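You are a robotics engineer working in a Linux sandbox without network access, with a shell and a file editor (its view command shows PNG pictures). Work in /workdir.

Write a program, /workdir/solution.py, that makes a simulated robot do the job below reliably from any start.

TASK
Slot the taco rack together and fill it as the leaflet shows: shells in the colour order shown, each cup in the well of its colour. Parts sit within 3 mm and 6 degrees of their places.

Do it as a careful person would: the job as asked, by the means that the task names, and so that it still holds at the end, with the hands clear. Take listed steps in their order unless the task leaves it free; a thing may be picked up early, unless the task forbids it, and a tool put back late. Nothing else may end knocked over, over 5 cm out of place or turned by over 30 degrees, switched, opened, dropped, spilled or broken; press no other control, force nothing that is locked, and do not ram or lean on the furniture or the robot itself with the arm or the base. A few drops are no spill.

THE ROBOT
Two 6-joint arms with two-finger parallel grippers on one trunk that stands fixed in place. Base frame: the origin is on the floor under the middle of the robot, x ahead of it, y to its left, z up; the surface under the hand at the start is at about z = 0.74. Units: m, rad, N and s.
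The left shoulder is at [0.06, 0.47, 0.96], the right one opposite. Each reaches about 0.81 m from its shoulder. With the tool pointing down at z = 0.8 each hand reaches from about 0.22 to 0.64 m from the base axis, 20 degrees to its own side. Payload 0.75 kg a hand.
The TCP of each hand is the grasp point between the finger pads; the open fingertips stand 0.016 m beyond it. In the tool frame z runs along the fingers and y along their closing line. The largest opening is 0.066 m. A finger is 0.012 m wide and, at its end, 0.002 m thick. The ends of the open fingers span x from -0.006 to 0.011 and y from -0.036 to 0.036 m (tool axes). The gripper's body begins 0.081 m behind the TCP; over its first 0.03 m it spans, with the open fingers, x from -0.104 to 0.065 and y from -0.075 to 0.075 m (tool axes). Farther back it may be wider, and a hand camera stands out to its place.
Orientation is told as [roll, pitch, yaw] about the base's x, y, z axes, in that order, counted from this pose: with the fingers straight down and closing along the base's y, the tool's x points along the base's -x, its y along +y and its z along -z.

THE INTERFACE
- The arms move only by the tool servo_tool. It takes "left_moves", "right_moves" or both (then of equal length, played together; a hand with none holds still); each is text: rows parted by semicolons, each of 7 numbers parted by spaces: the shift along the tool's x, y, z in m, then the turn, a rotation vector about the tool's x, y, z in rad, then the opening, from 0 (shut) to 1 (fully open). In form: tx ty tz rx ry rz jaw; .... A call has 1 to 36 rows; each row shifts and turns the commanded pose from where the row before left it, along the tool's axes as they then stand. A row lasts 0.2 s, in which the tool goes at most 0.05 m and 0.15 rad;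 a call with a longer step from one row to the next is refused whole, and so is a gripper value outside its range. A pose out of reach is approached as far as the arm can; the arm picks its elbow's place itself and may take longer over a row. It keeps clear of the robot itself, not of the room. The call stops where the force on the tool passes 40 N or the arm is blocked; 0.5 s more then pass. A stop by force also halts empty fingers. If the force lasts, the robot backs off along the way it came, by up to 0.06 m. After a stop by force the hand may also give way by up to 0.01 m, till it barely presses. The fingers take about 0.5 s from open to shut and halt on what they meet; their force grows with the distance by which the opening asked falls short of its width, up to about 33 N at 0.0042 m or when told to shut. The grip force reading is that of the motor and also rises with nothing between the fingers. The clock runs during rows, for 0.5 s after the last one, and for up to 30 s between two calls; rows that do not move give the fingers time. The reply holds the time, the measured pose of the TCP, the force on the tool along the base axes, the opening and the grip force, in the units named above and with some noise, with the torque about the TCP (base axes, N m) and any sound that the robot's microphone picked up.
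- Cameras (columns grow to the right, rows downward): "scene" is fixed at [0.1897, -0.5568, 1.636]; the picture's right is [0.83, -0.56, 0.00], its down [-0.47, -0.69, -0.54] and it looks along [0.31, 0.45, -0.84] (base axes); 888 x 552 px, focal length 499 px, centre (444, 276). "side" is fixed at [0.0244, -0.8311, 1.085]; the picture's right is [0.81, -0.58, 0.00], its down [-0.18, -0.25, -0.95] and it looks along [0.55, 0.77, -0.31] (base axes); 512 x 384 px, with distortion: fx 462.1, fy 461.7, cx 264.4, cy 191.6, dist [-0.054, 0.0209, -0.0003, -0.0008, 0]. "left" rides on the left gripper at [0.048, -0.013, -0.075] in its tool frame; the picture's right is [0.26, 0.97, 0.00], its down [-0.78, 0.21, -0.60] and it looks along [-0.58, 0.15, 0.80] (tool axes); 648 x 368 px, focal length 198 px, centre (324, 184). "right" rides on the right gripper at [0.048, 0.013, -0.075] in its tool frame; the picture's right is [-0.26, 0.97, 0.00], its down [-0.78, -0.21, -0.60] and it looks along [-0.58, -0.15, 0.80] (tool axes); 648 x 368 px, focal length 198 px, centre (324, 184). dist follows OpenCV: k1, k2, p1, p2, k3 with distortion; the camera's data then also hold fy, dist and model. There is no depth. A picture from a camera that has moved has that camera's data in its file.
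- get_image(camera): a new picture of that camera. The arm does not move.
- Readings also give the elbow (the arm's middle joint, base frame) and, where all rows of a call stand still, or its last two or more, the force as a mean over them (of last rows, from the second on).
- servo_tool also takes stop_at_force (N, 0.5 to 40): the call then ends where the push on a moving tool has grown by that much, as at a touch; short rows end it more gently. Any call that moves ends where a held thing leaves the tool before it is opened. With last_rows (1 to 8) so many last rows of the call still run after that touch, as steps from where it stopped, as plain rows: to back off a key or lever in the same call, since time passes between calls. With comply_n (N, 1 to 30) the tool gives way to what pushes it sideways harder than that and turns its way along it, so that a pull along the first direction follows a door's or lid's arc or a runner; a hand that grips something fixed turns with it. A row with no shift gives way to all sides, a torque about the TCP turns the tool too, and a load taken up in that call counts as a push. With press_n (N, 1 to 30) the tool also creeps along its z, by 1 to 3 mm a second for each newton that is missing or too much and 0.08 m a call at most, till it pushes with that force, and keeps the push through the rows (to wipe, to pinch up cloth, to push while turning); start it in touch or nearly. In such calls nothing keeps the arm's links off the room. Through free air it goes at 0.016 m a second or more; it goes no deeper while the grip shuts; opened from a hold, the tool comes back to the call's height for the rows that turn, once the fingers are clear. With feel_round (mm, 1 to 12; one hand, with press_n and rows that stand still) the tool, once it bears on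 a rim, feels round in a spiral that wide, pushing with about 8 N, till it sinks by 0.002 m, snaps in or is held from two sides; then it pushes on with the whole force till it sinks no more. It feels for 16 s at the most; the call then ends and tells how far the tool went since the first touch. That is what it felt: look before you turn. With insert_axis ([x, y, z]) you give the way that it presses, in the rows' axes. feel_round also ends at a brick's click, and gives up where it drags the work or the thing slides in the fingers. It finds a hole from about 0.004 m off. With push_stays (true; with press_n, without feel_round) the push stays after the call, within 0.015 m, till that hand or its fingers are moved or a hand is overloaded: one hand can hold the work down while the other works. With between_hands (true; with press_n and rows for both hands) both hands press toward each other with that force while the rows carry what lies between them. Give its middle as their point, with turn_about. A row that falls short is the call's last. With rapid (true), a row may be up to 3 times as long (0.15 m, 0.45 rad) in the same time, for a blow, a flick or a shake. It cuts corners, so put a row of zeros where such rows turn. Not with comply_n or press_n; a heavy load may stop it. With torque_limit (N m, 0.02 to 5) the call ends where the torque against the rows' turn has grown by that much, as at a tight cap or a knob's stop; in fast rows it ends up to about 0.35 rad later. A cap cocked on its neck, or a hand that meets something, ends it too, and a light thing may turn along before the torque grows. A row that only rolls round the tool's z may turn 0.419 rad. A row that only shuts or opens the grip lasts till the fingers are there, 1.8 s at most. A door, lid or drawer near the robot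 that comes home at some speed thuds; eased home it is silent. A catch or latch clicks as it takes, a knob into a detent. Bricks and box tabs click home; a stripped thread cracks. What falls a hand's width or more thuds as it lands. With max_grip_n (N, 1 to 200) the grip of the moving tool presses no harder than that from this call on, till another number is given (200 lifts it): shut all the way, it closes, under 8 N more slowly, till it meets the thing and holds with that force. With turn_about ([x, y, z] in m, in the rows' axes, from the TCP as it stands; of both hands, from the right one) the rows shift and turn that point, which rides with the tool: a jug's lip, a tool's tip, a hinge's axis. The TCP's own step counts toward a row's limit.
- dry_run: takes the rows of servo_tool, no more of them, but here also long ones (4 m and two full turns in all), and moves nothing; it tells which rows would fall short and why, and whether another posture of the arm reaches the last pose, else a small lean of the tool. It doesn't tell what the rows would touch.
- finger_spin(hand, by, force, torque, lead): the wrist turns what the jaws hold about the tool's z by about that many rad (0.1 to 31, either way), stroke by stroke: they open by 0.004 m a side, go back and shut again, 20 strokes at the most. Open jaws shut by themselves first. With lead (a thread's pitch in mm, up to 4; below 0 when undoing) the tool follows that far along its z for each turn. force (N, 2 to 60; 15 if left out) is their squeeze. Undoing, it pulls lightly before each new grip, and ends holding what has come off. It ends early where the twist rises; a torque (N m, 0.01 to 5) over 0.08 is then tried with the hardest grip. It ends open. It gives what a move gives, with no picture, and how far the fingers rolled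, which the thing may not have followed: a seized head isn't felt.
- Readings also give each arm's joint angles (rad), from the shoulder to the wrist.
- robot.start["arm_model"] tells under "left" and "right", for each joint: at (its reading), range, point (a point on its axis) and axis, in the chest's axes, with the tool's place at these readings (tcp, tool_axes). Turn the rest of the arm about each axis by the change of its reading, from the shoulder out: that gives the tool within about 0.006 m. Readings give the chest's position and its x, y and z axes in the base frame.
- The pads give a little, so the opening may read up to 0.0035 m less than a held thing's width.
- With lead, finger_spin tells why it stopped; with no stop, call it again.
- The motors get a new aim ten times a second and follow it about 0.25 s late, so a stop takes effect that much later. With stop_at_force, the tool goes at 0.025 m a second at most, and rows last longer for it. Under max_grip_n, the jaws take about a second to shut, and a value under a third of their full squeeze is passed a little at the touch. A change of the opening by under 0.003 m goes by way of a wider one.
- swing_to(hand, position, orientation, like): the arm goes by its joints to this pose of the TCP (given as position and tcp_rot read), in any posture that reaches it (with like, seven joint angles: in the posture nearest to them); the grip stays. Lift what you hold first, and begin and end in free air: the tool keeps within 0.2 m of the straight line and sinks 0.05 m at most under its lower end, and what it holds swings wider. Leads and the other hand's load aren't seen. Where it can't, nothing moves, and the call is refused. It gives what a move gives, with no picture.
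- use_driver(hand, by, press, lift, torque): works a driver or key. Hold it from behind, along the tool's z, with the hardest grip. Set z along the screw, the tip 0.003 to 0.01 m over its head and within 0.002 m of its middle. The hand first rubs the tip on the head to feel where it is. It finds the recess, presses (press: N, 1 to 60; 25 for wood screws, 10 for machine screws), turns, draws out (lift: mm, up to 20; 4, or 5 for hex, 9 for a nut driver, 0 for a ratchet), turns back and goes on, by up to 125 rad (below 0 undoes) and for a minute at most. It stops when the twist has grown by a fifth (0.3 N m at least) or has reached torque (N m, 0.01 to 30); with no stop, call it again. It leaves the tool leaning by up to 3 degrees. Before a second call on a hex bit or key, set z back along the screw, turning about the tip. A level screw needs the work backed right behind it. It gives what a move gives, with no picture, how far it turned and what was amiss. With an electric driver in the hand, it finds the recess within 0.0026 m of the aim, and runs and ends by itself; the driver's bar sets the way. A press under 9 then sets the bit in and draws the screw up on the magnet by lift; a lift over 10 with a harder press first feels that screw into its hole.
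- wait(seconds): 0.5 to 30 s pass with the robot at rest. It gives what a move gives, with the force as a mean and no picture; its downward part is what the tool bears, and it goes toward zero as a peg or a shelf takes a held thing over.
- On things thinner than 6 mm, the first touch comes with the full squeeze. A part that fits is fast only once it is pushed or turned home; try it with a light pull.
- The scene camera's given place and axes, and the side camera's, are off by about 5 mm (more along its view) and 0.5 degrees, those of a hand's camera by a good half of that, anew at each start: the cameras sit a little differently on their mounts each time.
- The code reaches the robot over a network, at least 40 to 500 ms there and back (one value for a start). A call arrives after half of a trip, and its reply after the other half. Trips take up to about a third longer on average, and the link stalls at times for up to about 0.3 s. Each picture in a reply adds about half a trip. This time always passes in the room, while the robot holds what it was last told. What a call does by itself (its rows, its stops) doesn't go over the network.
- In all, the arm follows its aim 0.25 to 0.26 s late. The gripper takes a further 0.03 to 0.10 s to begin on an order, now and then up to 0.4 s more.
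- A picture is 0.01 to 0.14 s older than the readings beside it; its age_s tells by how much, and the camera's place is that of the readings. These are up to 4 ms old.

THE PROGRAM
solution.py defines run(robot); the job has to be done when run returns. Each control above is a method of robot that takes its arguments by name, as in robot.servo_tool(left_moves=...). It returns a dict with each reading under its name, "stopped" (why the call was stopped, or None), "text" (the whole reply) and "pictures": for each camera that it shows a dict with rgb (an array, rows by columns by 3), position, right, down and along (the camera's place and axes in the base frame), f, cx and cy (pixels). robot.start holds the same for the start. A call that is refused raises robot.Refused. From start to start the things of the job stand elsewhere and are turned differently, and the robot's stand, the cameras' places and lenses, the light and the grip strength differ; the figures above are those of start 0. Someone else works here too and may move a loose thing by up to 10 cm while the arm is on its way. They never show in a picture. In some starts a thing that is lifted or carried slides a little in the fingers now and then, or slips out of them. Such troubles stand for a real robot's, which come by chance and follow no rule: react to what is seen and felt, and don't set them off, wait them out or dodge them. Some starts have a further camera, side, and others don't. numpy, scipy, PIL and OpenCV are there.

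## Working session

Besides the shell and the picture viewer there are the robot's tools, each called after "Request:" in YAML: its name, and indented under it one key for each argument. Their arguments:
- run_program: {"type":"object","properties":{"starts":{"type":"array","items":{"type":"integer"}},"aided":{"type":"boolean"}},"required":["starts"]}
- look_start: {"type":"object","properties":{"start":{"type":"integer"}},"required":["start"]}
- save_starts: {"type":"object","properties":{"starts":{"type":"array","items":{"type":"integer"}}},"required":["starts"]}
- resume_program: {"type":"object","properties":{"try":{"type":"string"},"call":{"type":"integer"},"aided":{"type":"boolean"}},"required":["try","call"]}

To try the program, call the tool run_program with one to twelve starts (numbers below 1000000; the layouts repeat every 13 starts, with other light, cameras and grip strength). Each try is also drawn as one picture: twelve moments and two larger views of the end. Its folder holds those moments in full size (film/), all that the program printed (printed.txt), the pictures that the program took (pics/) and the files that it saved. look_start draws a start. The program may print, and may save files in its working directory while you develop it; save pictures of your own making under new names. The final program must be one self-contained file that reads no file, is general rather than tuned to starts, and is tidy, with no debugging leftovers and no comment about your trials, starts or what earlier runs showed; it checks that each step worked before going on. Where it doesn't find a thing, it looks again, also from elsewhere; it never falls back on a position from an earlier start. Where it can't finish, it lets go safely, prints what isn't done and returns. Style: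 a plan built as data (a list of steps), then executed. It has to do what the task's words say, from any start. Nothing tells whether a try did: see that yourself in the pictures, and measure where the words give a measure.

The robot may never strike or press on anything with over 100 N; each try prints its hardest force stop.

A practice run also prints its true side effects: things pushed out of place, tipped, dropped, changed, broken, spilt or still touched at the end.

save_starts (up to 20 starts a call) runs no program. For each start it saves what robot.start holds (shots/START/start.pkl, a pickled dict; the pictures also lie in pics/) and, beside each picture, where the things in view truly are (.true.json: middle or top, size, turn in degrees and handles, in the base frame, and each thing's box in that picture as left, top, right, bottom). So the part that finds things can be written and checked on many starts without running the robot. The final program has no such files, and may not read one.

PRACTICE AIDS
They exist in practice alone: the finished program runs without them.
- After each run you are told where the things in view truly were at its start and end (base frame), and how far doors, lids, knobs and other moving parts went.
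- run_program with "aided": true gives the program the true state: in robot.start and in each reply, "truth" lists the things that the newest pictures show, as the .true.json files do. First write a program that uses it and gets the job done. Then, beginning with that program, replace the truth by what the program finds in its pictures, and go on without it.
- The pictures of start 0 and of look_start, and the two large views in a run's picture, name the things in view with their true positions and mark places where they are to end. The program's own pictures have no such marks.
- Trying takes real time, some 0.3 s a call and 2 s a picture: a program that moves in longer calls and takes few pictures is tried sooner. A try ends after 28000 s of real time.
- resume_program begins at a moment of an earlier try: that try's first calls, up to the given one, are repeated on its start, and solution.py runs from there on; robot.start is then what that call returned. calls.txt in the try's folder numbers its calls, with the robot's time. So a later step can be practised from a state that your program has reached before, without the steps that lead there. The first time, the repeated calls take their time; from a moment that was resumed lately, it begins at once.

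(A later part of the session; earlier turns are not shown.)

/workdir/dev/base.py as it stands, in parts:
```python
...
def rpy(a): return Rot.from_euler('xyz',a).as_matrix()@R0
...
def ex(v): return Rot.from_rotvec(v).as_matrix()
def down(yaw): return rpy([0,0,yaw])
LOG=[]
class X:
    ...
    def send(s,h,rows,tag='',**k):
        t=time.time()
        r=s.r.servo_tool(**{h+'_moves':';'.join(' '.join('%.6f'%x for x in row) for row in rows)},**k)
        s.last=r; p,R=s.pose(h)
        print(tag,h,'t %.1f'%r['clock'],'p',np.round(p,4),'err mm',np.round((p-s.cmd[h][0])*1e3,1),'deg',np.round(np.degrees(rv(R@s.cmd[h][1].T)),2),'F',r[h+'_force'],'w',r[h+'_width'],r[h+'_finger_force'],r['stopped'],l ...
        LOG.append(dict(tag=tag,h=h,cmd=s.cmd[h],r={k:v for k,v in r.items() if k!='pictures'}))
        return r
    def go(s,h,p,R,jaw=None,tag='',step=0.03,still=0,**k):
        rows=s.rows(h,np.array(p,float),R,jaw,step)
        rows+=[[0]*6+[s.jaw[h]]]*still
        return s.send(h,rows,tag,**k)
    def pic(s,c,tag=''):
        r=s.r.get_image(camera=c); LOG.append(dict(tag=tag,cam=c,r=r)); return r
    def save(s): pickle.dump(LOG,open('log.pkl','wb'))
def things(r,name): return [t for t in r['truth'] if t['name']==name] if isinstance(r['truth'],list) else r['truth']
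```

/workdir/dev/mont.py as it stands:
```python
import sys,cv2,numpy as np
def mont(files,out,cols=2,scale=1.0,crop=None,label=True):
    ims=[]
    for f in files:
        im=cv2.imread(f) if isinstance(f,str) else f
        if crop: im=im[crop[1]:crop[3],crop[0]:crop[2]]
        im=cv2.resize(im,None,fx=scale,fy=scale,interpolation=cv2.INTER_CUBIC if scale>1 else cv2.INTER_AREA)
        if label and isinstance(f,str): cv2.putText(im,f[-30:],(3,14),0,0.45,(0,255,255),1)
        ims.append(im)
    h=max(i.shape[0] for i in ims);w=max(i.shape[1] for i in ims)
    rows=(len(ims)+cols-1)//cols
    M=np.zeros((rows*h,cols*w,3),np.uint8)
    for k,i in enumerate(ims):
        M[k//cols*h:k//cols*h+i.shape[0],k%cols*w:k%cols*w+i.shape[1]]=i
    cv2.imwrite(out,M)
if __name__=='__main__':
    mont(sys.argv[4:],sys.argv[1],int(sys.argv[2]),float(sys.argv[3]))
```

View /workdir/dev/v/a.png

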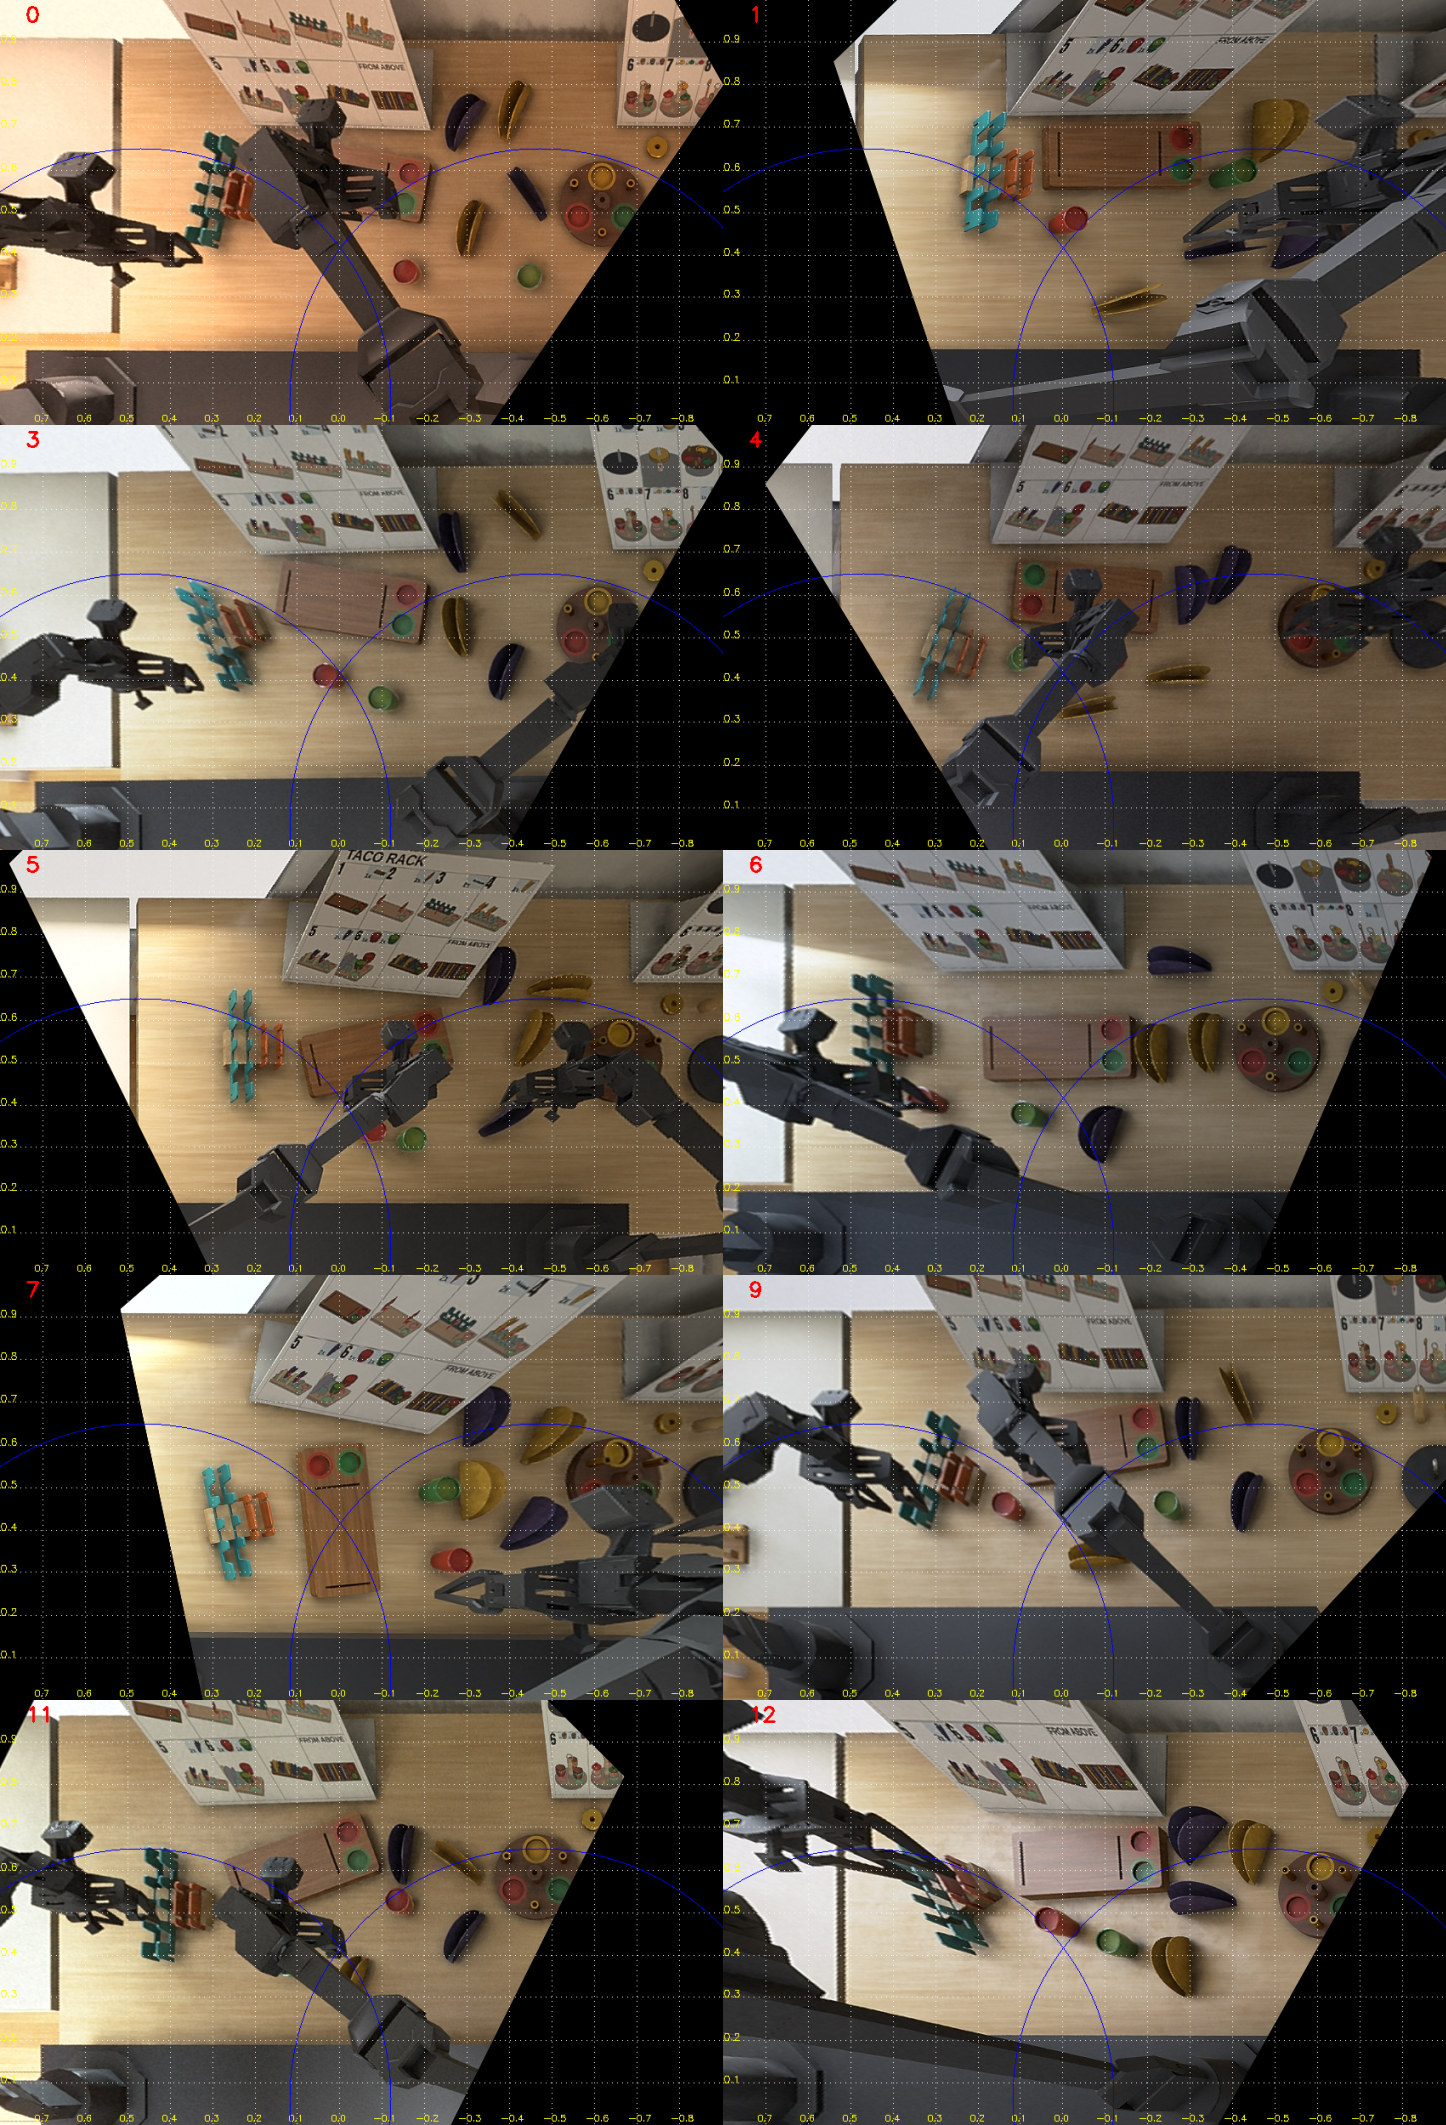

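```bash
cd /workdir; cat > dev/kin.py <<'E'
import numpy as np
from scipy.spatial.transform import Rotation as Rot
L1,L2,L3,OFF=0.30585,0.300,0.1997,0.1962
SH={'left':np.array([0.06,0.47,0.96]),'right':np.array([0.06,-0.47,0.96])}
def Rz(a): c,s=np.cos(a),np.sin(a); return np.array([[c,-s,0],[s,c,0],[0,0,1]])
def Ry(a): c,s=np.cos(a),np.sin(a); return np.array([[c,0,s],[0,1,0],[-s,0,c]])
def fk(h,q):
    A=Rz(q[0]); F=A@Ry(q[1]+q[2]); R=F@Rz(q[3])@Ry(q[4])@Rz(q[5])
    return SH[h]+L1*(A@Ry(q[1]+OFF))[:,2]+L2*F[:,2]+L3*R[:,2],R
def ik(h,p,R):
    w=p-L3*R[:,2]-SH[h]; d=np.linalg.norm(w); q0=np.arctan2(w[1],w[0])
    b=np.arccos(np.clip((d*d-L1*L1-L2*L2)/(2*L1*L2),-1,1))
    q1=np.arctan2(np.hypot(w[0],w[1]),w[2])-np.arctan2(L2*np.sin(b),L1+L2*np.cos(b))-OFF
    q2=b+OFF; W=(Rz(q0)@Ry(q1+q2)).T@R
    return np.array([q0,q1,q2,np.arctan2(W[1,2],W[0,2]),np.arccos(W[2,2]),np.arctan2(W[2,1],-W[2,0])])
E
python3 - <<'E'
import sys,pickle; sys.path.insert(0,'dev')
from kin import *; from base import rpy
np.set_printoptions(linewidth=200,suppress=True,precision=1)
L=pickle.load(open('runs/003_start7/log.pkl','rb'))
prev=None
for e in L:
    if 'cmd' not in e: continue
    h=e['h']; r=e['r']; q=ik(h,np.array(r[h+'_position']),rpy(r[h+'_tcp_rot'])); qc=ik(h,*e['cmd'])
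    qr=np.array(r[h+'_joint angles'])[[0,1,3,4,5,6]]*([-1,1,1,-1,1,-1] if h=='left' else 1)
    if e['tag'] in('away',): continue
    print('%5s'%e['tag'],'dq',(q-prev)*1e3 if prev is not None else '', 'cmd-q',(qc-q)*1e3, 'ik-read',(q-qr)*1e3 if e['tag'] not in('dx','dy','dz') else ''); prev=q
E
```

```text
    a dq  cmd-q [-1.7  9.3 -1.4  5.5 -0.4  2.9] ik-read [-0.8 -1.8  1.2 -0.5 -2.4 -1.3]
still dq [ 0.4  0.4  2.2 -0.  -2.6  2.4] cmd-q [-2.1  8.9 -3.6  5.5  2.2  0.4] ik-read [-0.4 -1.4  1.4 -0.5 -1.   0.1]
still dq [ 0.   1.8 -1.   0.1  2.  -0. ] cmd-q [-2.1  7.1 -2.6  5.4  0.2  0.5] ik-read [-0.3  0.4 -1.6 -0.4  1.   0.1]
    b dq [  -0.9  100.5  123.    -0.7 -226.4   -1.5] cmd-q [-1.2  7.2  6.3  6.  -6.1  2. ] ik-read [ 0.7 -0.   1.4 -1.  -0.4 -1.4]
   dx dq [ 0.7  3.8  0.5  0.1 -1.5  2.7] cmd-q [-0.7  5.9  1.8  5.9 -2.9  0.4] ik-read 
   dx dq [-0.3  1.7  3.7  0.1 -4.  -0.4] cmd-q [ 0.8  6.6 -6.   5.8  2.6  2. ] ik-read 
   dx dq [-0.6  2.9 -1.8  0.2  1.7 -0.7] cmd-q [ 2.6  6.2 -8.3  5.7  2.6  3.8] ik-read 
   dx dq [-0.2  2.1 -3.8  1.5  0.2  0. ] cmd-q [ 4.   6.6 -8.6  4.1  3.9  5. ] ik-read 
   dx dq [ 0.8  2.  -3.7 -1.7  0.3  1.6] cmd-q [ 4.4  7.1 -9.   5.8  5.2  4.6] ik-read 
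   dx dq [ 2.   2.2 -2.9 -0.   0.7  2. ] cmd-q [  3.6   7.3 -10.2   5.8   6.2   3.8] ik-read 
   dx dq [ 0.   0.5 -1.2  0.   0.7  0. ] cmd-q [ 2.4  4.4 -4.9  5.8  3.8  2.6] ik-read 
   dx dq [0. 0. 0. 0. 0. 0.] cmd-q [ 1.2  1.9 -0.8  5.8  2.2  1.4] ik-read 
   dx dq [-0.1 -0.1  0.5 -0.  -0.4 -0.1] cmd-q [ 0.2 -0.5  2.7  5.8  1.1  0.3] ik-read 
   dx dq [-0.4  0.6  0.9  0.2  1.3 -0.5] cmd-q [-0.7 -3.6  5.9  5.7 -1.9 -0.4] ik-read 
   dx dq [-0.9 -0.2  5.2  0.3  0.6  0. ] cmd-q [-1.  -5.9  4.8  5.4 -4.  -1.6] ik-read 
   dx dq [ 0.  -0.6  2.1 -0.  -1.5  0.1] cmd-q [-2.2 -7.8  6.8  5.4 -4.1 -2.8] ik-read 
   dx dq [-3.2  0.3  3.   1.1  1.6 -3.6] cmd-q [ -0.2 -10.6   7.8   4.3  -7.3  -0.4] ik-read 
   dx dq [-0.1  0.   3.  -0.  -3.1 -0.1] cmd-q [ -1.4 -13.    8.8   4.3  -5.8  -1.5] ik-read 
   dx dq [-1.5 -0.2  6.5 -2.3 -2.7 -0.3] cmd-q [ -1.1 -15.3   6.3   6.6  -4.7  -2.4] ik-read 
   dx dq [-1.1 -0.8  4.8  1.7 -2.6 -1.9] cmd-q [ -1.2 -16.9   5.5   4.9  -3.6  -1.7] ik-read 
   dy dq [ 0.7 -0.1  1.3 -1.5  0.3  1.5] cmd-q [  0.1 -18.3   6.6   6.5  -4.8  -1.2] ik-read 
   dy dq [-0.8 -0.8  3.7  0.9 -0.8 -2.2] cmd-q [  2.8 -19.    5.3   5.6  -4.9   3. ] ik-read 
   dy dq [ 2.4 -1.2  3.2  0.  -2.   2.4] cmd-q [  2.4 -19.2   4.4   5.5  -3.9   2.6] ik-read 
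   dy dq [ 0.1 -0.6  0.5  0.   0.   0.1] cmd-q [  4.4 -20.1   6.3   5.5  -4.8   4.6] ik-read 
   dy dq [ 1.8 -2.4 -0.3  0.8  1.9  1.3] cmd-q [  4.6 -19.1   8.9   4.7  -7.7   5.2] ik-read 
   dy dq [ 2.1 -1.2  3.5  0.  -2.3  2.1] cmd-q [  4.6 -19.4   7.7   4.7  -6.3   5.2] ik-read 
   dy dq [-0.1 -0.4  0.3 -0.   0.1 -0.1] cmd-q [  2.7 -17.5   5.1   4.7  -5.5   3.3] ik-read 
   dy dq [-0.1 -0.4  0.3 -0.   0.1 -0.1] cmd-q [  0.8 -15.7   2.5   4.7  -4.7   1.4] ik-read 
   dy dq [-0.7  0.  -0.4 -0.   0.4 -0.7] cmd-q [ -0.5 -14.2   0.5   4.7  -4.2   0. ] ik-read 
   dy dq [-2.6 -1.2  0.9 -1.8 -1.  -1.7] cmd-q [  0.  -11.6  -2.7   6.5  -2.3  -0.3] ik-read 
   dy dq [-0.8  0.2 -1.2 -0.   0.9 -0.8] cmd-q [ -1.2 -10.3  -3.9   6.5  -2.3  -1.5] ik-read 
   dy dq [-1.3 -0.8 -0.6  1.5 -0.1 -1.1] cmd-q [-1.9 -8.  -5.7  4.9 -1.3 -2.4] ik-read 
   dy dq [-4.6 -0.2 -2.8 -0.2  0.1 -3.5] cmd-q [ 0.7 -6.4 -5.4  5.1 -0.5 -0.9] ik-read 
   dy dq [-0.2  0.3 -3.2 -0.2 -1.3 -1.1] cmd-q [-1.1 -5.2 -4.6  5.3  1.8 -1.8] ik-read 
   dy dq [-3.4  0.4 -4.1 -0.   3.7 -3.4] cmd-q [ 0.3 -4.1 -2.9  5.3 -1.  -0.3] ik-read 
   dy dq [-0.7  0.  -0.4 -0.   0.4 -0.7] cmd-q [-0.9 -2.6 -4.9  5.4 -0.4 -1.6] ik-read 
   dz dq [ 0.2  0.  -1.2  0.   1.2  0.2] cmd-q [-1.2 -4.2 -4.9  5.3  1.2 -1.8] ik-read 
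   dz dq [-0.  -0.4 -2.8  0.   3.2 -0.1] cmd-q [-1.1 -5.4 -3.4  5.3  0.8 -1.8] ik-read 
   dz dq [ 0.  -0.5 -0.4  0.   0.8 -0. ] cmd-q [-1.1 -6.5 -4.3  5.3  2.8 -1.8] ik-read 
   dz dq [ 0.2  0.4 -1.5 -0.7  4.6 -0.5] cmd-q [-1.3 -8.5 -4.   6.   1.  -1.3] ik-read 
   dz dq [-0.6 -1.1  1.   0.8  0.8 -1. ] cmd-q [-0.7 -9.  -6.3  5.2  3.1 -0.2] ik-read 
   dz dq [-0.1  0.1 -0.9  0.   0.8 -0.1] cmd-q [ -0.6 -10.7  -6.6   5.2   5.1  -0.2] ik-read 
   dz dq [-0.1  0.1 -0.9  0.   0.8 -0.1] cmd-q [-0.6 -9.2 -4.5  5.2  1.5 -0.1] ik-read 
   dz dq [-0.2 -0.  -0.4 -0.   0.4 -0.2] cmd-q [-0.4 -7.6 -2.9  5.2 -1.7  0.1] ik-read 
   dz dq [ 0.3 -0.6  0.5 -0.8 -0.6  0.7] cmd-q [-0.7 -5.5 -2.2  6.  -3.9 -0.6] ik-read 
   dz dq [-0.3 -0.4  0.6  0.7 -3.8 -0.6] cmd-q [-0.4 -3.5 -1.5  5.3 -2.9 -0. ] ik-read 
   dz dq [ 0.4  0.4 -1.4  0.   1.   2.3] cmd-q [-0.8 -2.3  1.1  5.3 -6.8 -2.4] ik-read 
   dz dq [-0.1 -0.8  1.4 -0.1 -3.3 -0. ] cmd-q [-0.7  0.1  1.   5.4 -6.2 -2.3] ik-read 
   dz dq [-1.   1.  -0.5  1.4 -4.8 -1.7] cmd-q [ 0.3  0.7  2.7  4.  -4.2 -0.6] ik-read 
   dz dq [ 0.7  0.2 -0.  -1.7 -3.   1.6] cmd-q [-0.4  2.   3.9  5.8 -4.  -2.2] ik-read 
   dz dq [ 0.   1.3 -0.6 -0.  -0.7  0. ] cmd-q [-0.4  2.4  5.7  5.8 -6.1 -2.3] ik-read 
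   dz dq [ 0.2 -0.6  1.3 -0.1 -3.6  0.3] cmd-q [-0.7  4.6  5.5  5.9 -5.3 -2.5] ik-read 
 shut dq [ 9.7  0.3  0.6 -0.6  4.1  8.9] cmd-q [ 2.5  1.7 -6.2  6.5  4.3  1.3] ik-read [ 0.1  0.6 -0.  -1.5  0.3  0.3]
    c dq [ -139.6   157.2  -205.1    -1.4    47.1 -1703.2] cmd-q [ -2.8  10.5  -9.7   7.9  -0.2 -10.4] ik-read [ 0.5 -1.3  0.8  1.1 -0.6 -0.9]
    c dq [ 310.6 -198.6  371.3   -5.3 -151.6 3448.7] cmd-q [  6.2 -18.    6.6  13.2  -9.1   0.5] ik-read [ 0.1 -0.9  2.1 -1.2 -1.1  0.8]
    d dq [ -513.3   645.6 -1364.     11.8   704.9 -1985.1] cmd-q [-1.4  2.5 -5.   1.4 -4.5 -5.3] ik-read [-0.2 -1.3  3.1  0.6 -2.2 -0.3]
    d dq [  18.7  140.2 -245.6   -0.4  111.8    7.5] cmd-q [129.8 127.8 -58.3   1.8 -82.8 137.1] ik-read [ -0.6 -14.1  27.5   0.2 -13.5  -0.9]
    d dq [-380.1 -609.7 1157.9    3.7 -540.4 -373.4] cmd-q [ 212.3  207.  -210.1   -1.9  -18.   212.9] ik-read [ 0.3  1.2 -1.6 -0.1  1.1 -1.3]
    e dq [1651.4    8.4   40.1    0.3  -57.4 1757.1] cmd-q [-1.1  4.9 -8.2 -2.3 -8.9 -6.2] ik-read [ 0.7  0.6  0.5 -0.7 -1.3  1.8]
    e dq [   -1.3    28.5     9.      6.    -55.1 -1574. ] cmd-q [ 0.2  5.2  5.6 -8.3 -5.4 -2.2] ik-read [-0.6 -0.9  2.5  1.3 -2.4 -1.2]
    e dq [ 304.1 -264.1  518.9   -6.8 -245.  1869.8] cmd-q [  5.3 -10.    2.2  -1.4   3.4   7.2] ik-read [-0.5  1.   1.4 -0.6 -0.4  0.6]
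```

```bash
cd /workdir; cat dev/base.py dev/kin.py > solution.py; cat >> solution.py <<'E'
def aim(h,p,yaw,extra=0.0,roll=0.0):
    for t in np.radians(np.arange(0,60,2)):
        r=p[:2]-SH[h][:2]; r=r/np.linalg.norm(r); ax=np.array([-r[1],r[0],0])
        R=ex(-ax*t)@down(yaw)@ex([roll,extra,0])
        if np.linalg.norm(p-L3*R[:,2]-SH[h])<0.58: return R
def gol(x,h,p,R,**k):
    rows=x.rows(h,np.array(p,float),R,k.pop('jaw',None),0.04,0.14)
    for i in range(0,len(rows),36): r=x.send(h,rows[i:i+36],**k)
    return r
def run(robot):
    x=X(robot); rng=np.random.default_rng(1)
    LOG.append(dict(tag='start',r=robot.start))
    b=things(robot.start,'taco board')[0]; c=np.array(b['centre']); a=np.radians(b['yaw']); u=np.array([np.cos(a),np.sin(a),0])
    for h,s in(('left',1),('right',-1)):
        gol(x,h,[0.25,0.42*s,1.02],down(0),tag='park')
    x.pic('scene','clear')
    for h,s in(('left',1),('right',-1)):
        gol(x,h,[0.25,0.35*s,0.9],down(-s*0.5),tag='jaw')
        for j in (0.75,0.5,0.3,0.1,0.0,1.0):
            x.go(h,*x.cmd[h],jaw=j,tag='jaw',still=3); x.pic(h,'jaw')
        for k in range(12):
            p=c+u*rng.uniform(-0.15,0.15)+[rng.uniform(-0.14,-0.02),s*rng.uniform(0.03,0.12),0]; p[2]=rng.uniform(0.85,0.93)
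            d=c-p; yaw=np.arctan2(d[1],d[0])+rng.uniform(-0.7,0.7); yaw=np.clip(yaw,-1.9,1.9)
            R=aim(h,p,yaw,rng.uniform(-0.2,0.2),rng.uniform(-0.25,0.25))
            if R is None: continue
            gol(x,h,p,R,tag='view'); x.pic(h,'view')
        gol(x,h,[0.25,0.42*s,1.02],down(0),tag='park')
    print(robot.dry_run(left_moves='0 0 0 0 0 0 1')['text'])
    x.save()
E
```

```text
(no output)
```

Request:
run_program:
  starts: [7,20,19,5]
  aided: true

```text
start 7: the program ran to its end; ended at 111 s after 80 calls; force stops 0; side effects: none; picture: runs/005_start7/film.png
truly, at the start (base frame, m): taco board middle [0.43, 0.017, 0.749], turned 6.0 degrees; cross foot middle [0.433, 0.231, 0.767], turned -78.0 degrees; notched rail middle [0.418, 0.299, 0.768], turned 12.0 degrees; cross foot middle [0.44, 0.196, 0.767], turned -78.0 degrees; notched rail middle [0.425, 0.265, 0.768], turned 12.0 degrees; taco shell middle [0.628, -0.449, 0.771], turned 63.0 degrees; taco shell middle [0.673, -0.29, 0.771], turned 87.0 degrees; taco shell middle [0.502, -0.281, 0.771], turned 92.0 degrees; taco shell middle [0.426, -0.408, 0.771], turned -123.0 degrees; guacamole cup middle [0.497, -0.199, 0.76], turned -17.0 degrees; salsa cup middle [0.339, -0.226, 0.76], turned 157.0 degrees; slotted holder middle [0.429, 0.248, 0.751], turned -78.0 degrees
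truly, at the end (base frame, m): taco board middle [0.43, 0.017, 0.749], turned 6.0 degrees; cross foot middle [0.433, 0.231, 0.767], turned -78.0 degrees; notched rail middle [0.418, 0.299, 0.768], turned 12.0 degrees; cross foot middle [0.44, 0.196, 0.767], turned -78.0 degrees; notched rail middle [0.425, 0.265, 0.768], turned 12.0 degrees; taco shell middle [0.628, -0.449, 0.771], turned 63.0 degrees; taco shell middle [0.673, -0.29, 0.771], turned 87.0 degrees; taco shell middle [0.502, -0.281, 0.771], turned 92.0 degrees; taco shell middle [0.426, -0.408, 0.771], turned -123.0 degrees; guacamole cup middle [0.497, -0.199, 0.76], turned -17.0 degrees; salsa cup middle [0.339, -0.226, 0.76], turned 157.0 degrees; slotted holder middle [0.429, 0.248, 0.751], turned -78.0 degrees; turntable middle [0.525, -0.615, 0.759], turned -90.0 degrees; crank middle [0.38, 0.768, 0.795], turned -90.0 degrees
[ 0.2501 -0.3485  0.9041] err mm [0.1 1.5 4.1] deg [ 0.74 -0.51 -0.23] F [-0.2, 0.7, 2.5] w 0.0329 0.1 None [] 1.6s
jaw right t 63.0 p [ 0.2502 -0.3488  0.9037] err mm [0.2 1.2 3.7] deg [ 0.64 -0.57 -0.11] F [1.1, 0.8, 1.1] w 0.02 0.0 None [] 1.8s
jaw right t 65.2 p [ 0.2498 -0.3485  0.9034] err mm [-0.2  1.5  3.4] deg [ 0.63 -0.57 -0.23] F [1.5, 0.4, 1.8] w 0.0059 0.1 None [] 1.7s
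jaw right t 67.4 p [ 0.2498 -0.3485  0.9032] err mm [-0.2  1.5  3.2] deg [ 0.53 -0.62 -0.23] F [0.5, 0.5, 1.0] w 0.0 25.8 None [] 1.8s
jaw right t 69.9 p [ 0.2485 -0.3489  0.9026] err mm [-1.5  1.1  2.6] deg [ 0.5  -0.32 -0.17] F [0.2, 0.3, 0.0] w 0.0659 0.1 None [] 1.9s
view right t 72.7 p [ 0.3956 -0.0808  0.8642] err mm [-0.8 -3.9  1. ] deg [-0.11  0.18 -0.14] F [-2.4, -3.5, -0.3] w 0.0659 0.0 None [] 2.4s
view right t 75.3 p [ 0.2422 -0.0264  0.8613] err mm [ 0.5 -2.8 -9.7] deg [-1.08  0.02  0.39] F [0.2, 0.0, -2.4] w 0.0659 0.0 None [] 2.2s
view right t 78.3 p [ 0.3402 -0.0787  0.8793] err mm [-1.2 -3.1 -5.2] deg [-0.82  0.35 -0.32] F [-1.5, -2.0, -0.6] w 0.0659 0.0 None [] 2.8s
view right t 81.5 p [ 0.3101 -0.0365  0.9216] err mm [ 2.1 -0.9 -8.1] deg [-1.27  0.21  0.14] F [3.1, 4.3, -0.5] w 0.0659 0.1 None [] 2.7s
view right t 83.6 p [ 0.3127 -0.0785  0.8659] err mm [3.4 4.9 5.6] deg [ 0.68 -0.56 -0.39] F [0.2, 0.4, 1.9] w 0.0659 0.1 None [] 1.9s
view right t 85.3 p [ 0.3455 -0.0926  0.8965] err mm [ -1.7  -2.6 -11.6] deg [-1.58  0.56  0.02] F [1.2, -0.1, -1.8] w 0.0659 0.1 None [] 1.5s
view right t 87.8 p [ 0.1972 -0.0531  0.8749] err mm [-0.8 -2.3 -0.2] deg [-0.05 -0.43  0.41] F [-1.0, -5.0, -0.5] w 0.0659 0.0 None [] 2.3s
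view right t 91.8 p [ 0.4682 -0.0747  0.8983] err mm [ 1.3 -2.   0.5] deg [-0.38  0.01 -0.36] F [-5.6, -5.8, -1.0] w 0.0659 0.1 None [] 3.7s
view right t 95.4 p [ 0.2243 -0.0466  0.8531] err mm [ 1.9 -1.2 -7.5] deg [-0.99 -0.25  0.55] F [2.2, 4.2, -0.1] w 0.0659 0.0 None [] 3.3s
view right t 98.8 p [ 0.4328 -0.0187  0.9271] err mm [-0.5 -0.7 -0.1] deg [-0.2   0.06 -0.24] F [-5.3, -6.2, -1.4] w 0.0659 0.0 None [] 3.1s
view right t 102.5 p [ 0.267  -0.0433  0.8731] err mm [ 1.  -1.6 -8.3] deg [-1.16 -0.17  0.56] F [2.9, 5.5, -0.7] w 0.0659 0.0 None [] 3.3s
view right t 106.7 p [ 0.5063 -0.0615  0.892 ] err mm [-0.4 -1.   0.3] deg [-0.36 -0.09 -0.32] F [-6.2, -5.5, 0.0] w 0.0659 0.1 None [] 4.1s
park right t 110.9 p [ 0.2506 -0.4187  1.0199] err mm [ 0.6  1.3 -0.1] deg [ 0.57 -0.57  0.17] F [3.0, -0.1, 1.1] w 0.0659 0.0 None [] 4.1s
every row is in reach

start 20: the program ran to its end; ended at 89 s after 80 calls; force stops 0; side effects: none; picture: runs/005_start20/film.png
truly, at the start (base frame, m): taco board middle [0.43, 0.017, 0.749], turned 6.0 degrees; cross foot middle [0.433, 0.231, 0.767], turned -78.0 degrees; notched rail middle [0.418, 0.299, 0.768], turned 12.0 degrees; cross foot middle [0.44, 0.196, 0.767], turned -78.0 degrees; notched rail middle [0.425, 0.265, 0.768], turned 12.0 degrees; taco shell middle [0.628, -0.449, 0.771], turned 63.0 degrees; taco shell middle [0.673, -0.29, 0.771], turned 87.0 degrees; taco shell middle [0.502, -0.281, 0.771], turned 92.0 degrees; taco shell middle [0.426, -0.408, 0.771], turned -123.0 degrees; guacamole cup middle [0.497, -0.199, 0.76], turned -17.0 degrees; salsa cup middle [0.339, -0.226, 0.76], turned 157.0 degrees; slotted holder middle [0.429, 0.248, 0.751], turned -78.0 degrees;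 taco rack leaflet middle [0.764, -0.008, 0.873], turned -100.0 degrees
truly, at the end (base frame, m): taco board middle [0.43, 0.017, 0.749], turned 6.0 degrees; cross foot middle [0.433, 0.231, 0.767], turned -78.0 degrees; notched rail middle [0.418, 0.299, 0.768], turned 12.0 degrees; cross foot middle [0.44, 0.196, 0.767], turned -78.0 degrees; notched rail middle [0.425, 0.265, 0.768], turned 12.0 degrees; taco shell middle [0.628, -0.449, 0.771], turned 63.0 degrees; taco shell middle [0.673, -0.29, 0.771], turned 87.0 degrees; taco shell middle [0.502, -0.281, 0.771], turned 92.0 degrees; taco shell middle [0.426, -0.408, 0.771], turned -123.0 degrees; guacamole cup middle [0.497, -0.199, 0.76], turned -17.0 degrees; salsa cup middle [0.339, -0.226, 0.76], turned 157.0 degrees; slotted holder middle [0.429, 0.248, 0.751], turned -78.0 degrees; turntable middle [0.525, -0.615, 0.759], turned -90.0 degrees
 48.9 p [ 0.2525 -0.3479  0.9009] err mm [2.5 2.1 0.9] deg [ 0.58 -0.47 -0.06] F [0.2, 0.4, 0.4] w 0.0331 0.0 None [] 1.4s
jaw right t 50.6 p [ 0.2523 -0.3478  0.9007] err mm [2.3 2.2 0.7] deg [ 0.68 -0.41 -0.17] F [0.1, 1.4, 2.0] w 0.0199 0.0 None [] 1.5s
jaw right t 52.2 p [ 0.2523 -0.3475  0.9001] err mm [2.3 2.5 0.1] deg [ 0.53 -0.62 -0.17] F [1.8, 1.4, 1.0] w 0.0059 0.1 None [] 1.5s
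jaw right t 53.9 p [ 0.2524 -0.348   0.9   ] err mm [2.4 2.  0. ] deg [ 0.64 -0.57 -0.06] F [0.8, 1.1, 0.8] w 0.0 18.9 None [] 1.9s
jaw right t 55.8 p [ 0.252  -0.3478  0.8999] err mm [ 2.   2.2 -0.1] deg [ 0.74 -0.51 -0.05] F [0.6, 0.7, -0.2] w 0.0655 0.1 None [] 1.7s
view right t 58.0 p [ 0.3936 -0.077   0.8634] err mm [-2.8 -0.1  0.2] deg [-0.22 -0.02 -0.27] F [-3.9, -4.5, -0.2] w 0.0655 0.0 None [] 2.2s
view right t 60.2 p [ 0.2434 -0.0255  0.862 ] err mm [ 1.7 -1.9 -9. ] deg [-1.11 -0.21  0.38] F [2.4, 3.8, -1.2] w 0.0655 0.0 None [] 2.1s
view right t 62.6 p [ 0.3407 -0.0772  0.8806] err mm [-0.7 -1.6 -3.9] deg [-0.63  0.18 -0.19] F [-1.7, -2.3, -1.0] w 0.0655 0.0 None [] 2.3s
view right t 65.3 p [ 0.311  -0.036   0.9205] err mm [ 3.  -0.4 -9.2] deg [-1.27  0.15  0.54] F [2.6, 5.2, -0.2] w 0.0655 0.1 None [] 2.6s
view right t 66.7 p [ 0.3123 -0.082   0.866 ] err mm [3.  1.4 5.7] deg [ 0.87 -0.65 -0.38] F [-0.1, 0.1, 1.2] w 0.0655 0.0 None [] 1.4s
view right t 67.8 p [ 0.3482 -0.0973  0.8954] err mm [  1.   -7.3 -12.7] deg [-1.58  0.57 -0.21] F [0.0, 0.0, -2.9] w 0.0655 0.0 None [] 1.0s
view right t 69.8 p [ 0.201  -0.0508  0.8762] err mm [ 3.  -0.   1.1] deg [-0.05 -0.42  0.3 ] F [-1.8, -5.4, -0.2] w 0.0655 0.1 None [] 1.9s
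view right t 73.4 p [ 0.4679 -0.0751  0.8987] err mm [ 1.  -2.4  0.9] deg [-0.17 -0.1  -0.35] F [-5.6, -5.3, -1.1] w 0.0655 0.1 None [] 3.4s
view right t 76.5 p [ 0.2253 -0.0466  0.8557] err mm [ 2.9 -1.2 -4.9] deg [-1.12 -0.05  0.56] F [2.0, 4.9, -0.8] w 0.0655 0.0 None [] 2.8s
view right t 79.1 p [ 0.4327 -0.0196  0.9272] err mm [-0.6 -1.6  0. ] deg [-0.37  0.12 -0.06] F [-4.8, -5.3, -1.8] w 0.0655 0.0 None [] 2.7s
view right t 82.2 p [ 0.2669 -0.0434  0.8725] err mm [ 0.9 -1.7 -8.9] deg [-1.05 -0.29  0.54] F [3.5, 5.0, -0.2] w 0.0655 0.0 None [] 3.2s
view right t 85.8 p [ 0.5058 -0.0631  0.892 ] err mm [-0.9 -2.6  0.3] deg [-0.34  0.22 -0.14] F [-4.6, -5.4, 0.0] w 0.0655 0.0 None [] 3.8s
park right t 89.3 p [ 0.2511 -0.4213  1.0196] err mm [ 1.1 -1.3 -0.4] deg [ 0.52 -0.91  0.41] F [2.0, 0.9, 2.0] w 0.0655 0.0 None [] 3.3s
every row is in reach

start 19: the program ran to its end; ended at 97 s after 80 calls; force stops 0; side effects: none; picture: runs/005_start19/film.png
truly, at the start (base frame, m): taco board middle [0.527, -0.012, 0.749], turned -89.0 degrees; cross foot middle [0.553, 0.345, 0.767], turned -90.0 degrees; notched rail middle [0.552, 0.415, 0.768], turned 0.0 degrees; cross foot middle [0.553, 0.31, 0.767], turned -90.0 degrees; notched rail middle [0.552, 0.38, 0.768], turned 0.0 degrees; taco shell middle [0.54, -0.362, 0.771], turned 83.0 degrees; taco shell middle [0.714, -0.289, 0.771], turned 3.0 degrees; taco shell middle [0.516, -0.245, 0.771], turned -91.0 degrees; taco shell middle [0.326, -0.121, 0.771], turned 71.0 degrees; guacamole cup middle [0.365, 0.043, 0.76], turned 114.0 degrees; salsa cup middle [0.396, 0.277, 0.76], turned 75.0 degrees; slotted holder middle [0.553, 0.362, 0.751], turned -90.0 degrees
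truly, at the end (base frame, m): taco board middle [0.527, -0.012, 0.749], turned -89.0 degrees; cross foot middle [0.553, 0.345, 0.767], turned -90.0 degrees; notched rail middle [0.552, 0.415, 0.768], turned 0.0 degrees; cross foot middle [0.553, 0.31, 0.767], turned -90.0 degrees; notched rail middle [0.552, 0.38, 0.768], turned 0.0 degrees; taco shell middle [0.54, -0.362, 0.771], turned 83.0 degrees; taco shell middle [0.714, -0.289, 0.771], turned 3.0 degrees; taco shell middle [0.516, -0.245, 0.771], turned -91.0 degrees; taco shell middle [0.326, -0.121, 0.771], turned 71.0 degrees; guacamole cup middle [0.365, 0.043, 0.76], turned 114.0 degrees; salsa cup middle [0.396, 0.277, 0.76], turned 75.0 degrees; turntable middle [0.525, -0.515, 0.759], turned -90.0 degrees; slotted holder middle [0.553, 0.362, 0.751], turned -90.0 degrees
.4s
jaw right t 49.3 p [ 0.2504 -0.3472  0.9011] err mm [0.4 2.8 1.1] deg [ 0.73 -0.25  0.12] F [1.2, 0.8, 0.7] w 0.0331 0.0 None [] 1.4s
jaw right t 50.8 p [ 0.2503 -0.3472  0.9009] err mm [0.3 2.8 0.9] deg [ 0.8  -0.15  0.12] F [-0.1, -0.9, 2.0] w 0.0199 0.2 None [] 1.4s
jaw right t 52.5 p [ 0.2502 -0.3471  0.9008] err mm [0.2 2.9 0.8] deg [ 0.85 -0.12  0.23] F [-0.9, -0.3, 0.4] w 0.0061 0.0 None [] 1.5s
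jaw right t 54.0 p [ 0.2503 -0.3475  0.9007] err mm [0.3 2.5 0.7] deg [ 0.7  -0.21 -0.34] F [0.5, 0.1, -0.3] w 0.0 17.1 None [] 1.4s
jaw right t 55.9 p [ 0.2502 -0.3473  0.9006] err mm [0.2 2.7 0.6] deg [ 0.8  -0.15 -0.11] F [-1.4, 0.8, 0.1] w 0.0659 0.1 None [] 1.8s
view right t 57.8 p [ 0.3943 -0.2158  0.8654] err mm [-2.  -0.1  2.2] deg [ 0.91  0.24 -0.44] F [-2.0, -1.9, -0.2] w 0.0659 0.0 None [] 1.9s
view right t 60.9 p [0.4309 0.0528 0.8729] err mm [-2.  -1.1  1.9] deg [0.01 0.36 0.05] F [-4.2, -5.4, 0.4] w 0.0659 0.1 None [] 3.1s
view right t 64.8 p [ 0.4717 -0.0624  0.8807] err mm [-1.7  2.6 -3.8] deg [ 0.24  0.56 -0.14] F [-1.5, -1.6, 0.2] w 0.0659 0.0 None [] 4.2s
view right t 67.8 p [ 0.4519 -0.0139  0.9154] err mm [  0.5  -1.7 -14.3] deg [-0.77  1.19 -0.21] F [4.5, 7.1, 0.6] w 0.0659 0.1 None [] 3.0s
view right t 69.5 p [ 0.4762 -0.0307  0.8664] err mm [-1.1  1.5  6.1] deg [ 0.69  0.27 -0.27] F [0.4, 0.1, 1.4] w 0.0659 0.2 None [] 1.7s
view right t 71.2 p [ 0.4584 -0.1041  0.8959] err mm [  1.2   0.3 -12.2] deg [-0.47  0.86 -0.43] F [5.2, 4.2, -0.5] w 0.0659 0.0 None [] 1.7s
view right t 74.1 p [0.4098 0.0481 0.8763] err mm [ 0.5 -1.4  1.2] deg [ 0.19  0.46 -0.01] F [-3.0, -4.5, 0.2] w 0.0659 0.2 None [] 2.7s
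view right t 78.6 p [ 0.4814 -0.1919  0.8858] err mm [ -2.    0.8 -12. ] deg [-0.2   1.63 -0.46] F [6.2, 4.3, -1.3] w 0.0659 0.0 None [] 4.1s
view right t 83.1 p [0.4428 0.067  0.864 ] err mm [-0.6  1.3  3.4] deg [0.1  0.09 0.03] F [-4.5, -5.5, -0.2] w 0.0659 0.1 None [] 4.7s
view right t 86.4 p [ 0.4502 -0.1335  0.9185] err mm [-1.3  2.5 -8.7] deg [-0.11  1.18 -0.41] F [4.7, 4.1, -0.3] w 0.0659 0.1 None [] 3.4s
view right t 90.3 p [0.472  0.052  0.8826] err mm [-1.1 -1.7  1.2] deg [0.14 0.53 0.15] F [-4.0, -5.1, 0.3] w 0.0659 0.1 None [] 3.7s
view right t 94.4 p [ 0.4631 -0.2446  0.8842] err mm [-1.4  2.2 -7.5] deg [ 0.43  1.24 -0.69] F [4.1, 2.4, -1.0] w 0.0659 0.0 None [] 4.0s
park right t 96.8 p [ 0.2506 -0.4195  1.0183] err mm [ 0.6  0.5 -1.7] deg [ 0.69 -0.17  0.4 ] F [1.2, 1.4, 0.1] w 0.0659 0.0 None [] 2.4s
every row is in reach

start 5: the program ran to its end; ended at 100 s after 78 calls; force stops 0; side effects: none; picture: runs/005_start5/film.png
truly, at the start (base frame, m): taco board middle [0.543, -0.087, 0.749], turned -77.0 degrees; cross foot middle [0.551, 0.184, 0.767], turned -89.0 degrees; notched rail middle [0.55, 0.254, 0.768], turned 1.0 degrees; cross foot middle [0.552, 0.149, 0.767], turned -89.0 degrees; notched rail middle [0.551, 0.219, 0.768], turned 1.0 degrees; taco shell middle [0.688, -0.524, 0.771], turned 176.0 degrees; taco shell middle [0.728, -0.364, 0.771], turned -96.0 degrees; taco shell middle [0.578, -0.451, 0.771], turned -109.0 degrees; taco shell middle [0.394, -0.393, 0.771], turned 38.0 degrees; guacamole cup middle [0.332, -0.16, 0.76], turned -108.0 degrees; salsa cup middle [0.353, -0.068, 0.76], turned -55.0 degrees; slotted holder middle [0.551, 0.202, 0.751], turned -89.0 degrees
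truly, at the end (base frame, m): taco board middle [0.543, -0.087, 0.749], turned -77.0 degrees; cross foot middle [0.551, 0.184, 0.767], turned -89.0 degrees; notched rail middle [0.55, 0.254, 0.768], turned 1.0 degrees; cross foot middle [0.552, 0.149, 0.767], turned -89.0 degrees; notched rail middle [0.551, 0.219, 0.768], turned 1.0 degrees; taco shell middle [0.688, -0.524, 0.771], turned 176.0 degrees; taco shell middle [0.728, -0.364, 0.771], turned -96.0 degrees; taco shell middle [0.578, -0.451, 0.771], turned -109.0 degrees; taco shell middle [0.394, -0.393, 0.771], turned 38.0 degrees; guacamole cup middle [0.332, -0.16, 0.76], turned -108.0 degrees; salsa cup middle [0.353, -0.068, 0.76], turned -55.0 degrees
 p [ 0.2506 -0.3481  0.9028] err mm [0.6 1.9 2.8] deg [ 0.58 -0.47 -0.23] F [0.2, -0.2, 1.1] w 0.0329 0.0 None [] 1.6s
jaw right t 52.4 p [ 0.2504 -0.348   0.9027] err mm [0.4 2.  2.7] deg [ 0.52 -0.37 -0.34] F [0.5, -0.1, 0.0] w 0.0199 0.2 None [] 2.1s
jaw right t 54.2 p [ 0.2504 -0.348   0.9026] err mm [0.4 2.  2.6] deg [ 0.55 -0.42 -0.06] F [-0.1, -0.2, 0.3] w 0.0059 0.0 None [] 1.6s
jaw right t 56.0 p [ 0.2503 -0.3481  0.9025] err mm [0.3 1.9 2.5] deg [ 0.55 -0.42 -0.06] F [0.0, 0.1, 1.1] w 0.0 19.8 None [] 1.7s
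jaw right t 58.1 p [ 0.2501 -0.348   0.9024] err mm [0.1 2.  2.4] deg [ 0.55 -0.42 -0.06] F [-0.6, 0.6, 0.3] w 0.0655 0.1 None [] 1.9s
view right t 59.9 p [ 0.4301 -0.2862  0.8624] err mm [-2.8  1.9 -0.8] deg [ 0.41  0.17 -0.35] F [-3.3, -1.7, 0.4] w 0.0655 0.1 None [] 2.0s
view right t 63.0 p [ 0.4279 -0.0255  0.8719] err mm [-1.  -1.9  0.9] deg [-0.13  0.01  0.5 ] F [-3.6, -5.0, 0.4] w 0.0655 0.1 None [] 3.0s
view right t 66.6 p [ 0.482  -0.1405  0.8723] err mm [  0.    0.4 -12.2] deg [-0.74  0.88 -0.12] F [4.0, 3.2, -1.4] w 0.0655 0.1 None [] 3.5s
view right t 69.8 p [ 0.4599 -0.0905  0.9178] err mm [  2.3  -2.1 -11.9] deg [-1.    0.95  0.13] F [5.1, 4.7, 0.3] w 0.0655 0.0 None [] 3.1s
view right t 71.7 p [ 0.477  -0.1088  0.8597] err mm [-1.2  0.2 -0.6] deg [ 0.12  0.17 -0.21] F [-3.8, -4.1, 0.1] w 0.0655 0.1 None [] 1.7s
view right t 73.5 p [ 0.4715 -0.1793  0.8984] err mm [ 1.1  0.4 -9.7] deg [-0.43  0.66 -0.15] F [4.7, 2.7, 0.1] w 0.0655 0.1 None [] 1.7s
view right t 76.3 p [ 0.4008 -0.0294  0.877 ] err mm [-0.3 -0.9  1.9] deg [-0.22  0.06  0.47] F [-4.3, -5.1, -0.8] w 0.0655 0.0 None [] 2.8s
view right t 81.0 p [ 0.5153 -0.2647  0.887 ] err mm [ -1.2   0.9 -10.8] deg [-0.2   1.27 -0.27] F [4.5, 3.1, 0.0] w 0.0655 0.1 None [] 4.3s
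view right t 85.6 p [ 0.4326 -0.0142  0.8608] err mm [-0.5 -1.7  0.2] deg [-0.18  0.24  0.27] F [-5.2, -5.1, -0.5] w 0.0655 0.1 None [] 4.7s
view right t 88.8 p [ 0.4821 -0.2086  0.9197] err mm [-2.1  0.4 -7.5] deg [-0.27  1.2  -0.46] F [3.8, 2.7, -1.1] w 0.0655 0.0 None [] 3.2s
view right t 92.8 p [ 0.4668 -0.0268  0.8831] err mm [ 1.1 -2.7  1.7] deg [-0.2   0.09 -0.03] F [-4.4, -4.9, -0.1] w 0.0655 0.0 None [] 3.6s
view right t 97.0 p [ 0.5079 -0.3169  0.8849] err mm [-2.2  1.3 -6.8] deg [ 0.13  1.1  -0.21] F [4.1, 2.4, -0.4] w 0.0655 0.0 None [] 4.1s
park right t 99.6 p [ 0.2517 -0.4193  1.0188] err mm [ 1.7  0.7 -1.2] deg [ 0.52 -0.51  0.58] F [2.4, 0.0, 1.0] w 0.0655 0.1 None [] 2.6s
every row is in reach
```

```bash
cd /workdir; ls runs; tail -3 runs/*start20/printed.txt | cut -c1-300
```

```text
002_start7
003_start7
004_start6
005_start19
005_start20
005_start5
005_start7
view right t 85.8 p [ 0.5058 -0.0631  0.892 ] err mm [-0.9 -2.6  0.3] deg [-0.34  0.22 -0.14] F [-4.6, -5.4, 0.0] w 0.0655 0.0 None [] 3.8s
park right t 89.3 p [ 0.2511 -0.4213  1.0196] err mm [ 1.1 -1.3 -0.4] deg [ 0.52 -0.91  0.41] F [2.0, 0.9, 2.0] w 0.0655 0.0 None [] 3.3s
every row is in reach
```

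```bash
cd /workdir; python3 - <<'E'
import sys,pickle,cv2,numpy as np; sys.path.insert(0,'dev')
from mont import mont
L=pickle.load(open('runs/005_start19/log.pkl','rb'))
ims=[e['r']['pictures'][e['cam']]['rgb'][...,::-1].copy() for e in L if e.get('cam')=='left' and e['tag']=='jaw']
a=ims[5]; 
def up(im,x0,y0,x1,y1,k):
    o=cv2.resize(im[y0:y1,x0:x1],None,fx=k,fy=k,interpolation=cv2.INTER_CUBIC); o=(255*(o/255.)**0.6).astype(np.uint8)
    for x in range((x0//20+1)*20,x1,20): cv2.line(o,((x-x0)*k,0),((x-x0)*k,10),(0,0,255)); cv2.putText(o,str(x),((x-x0)*k-10,22),0,0.35,(0,0,255))
    for y in range((y0//20+1)*20,y1,20): cv2.line(o,(0,(y-y0)*k),(10,(y-y0)*k),(0,0,255)); cv2.putText(o,str(y),(12,(y-y0)*k+4),0,0.35,(0,0,255))
    return o
mont([up(ims[i],0,100,648,368,2) for i in (5,1,4)],'dev/v/a.png',1)
E
```

```text
(no output)
```

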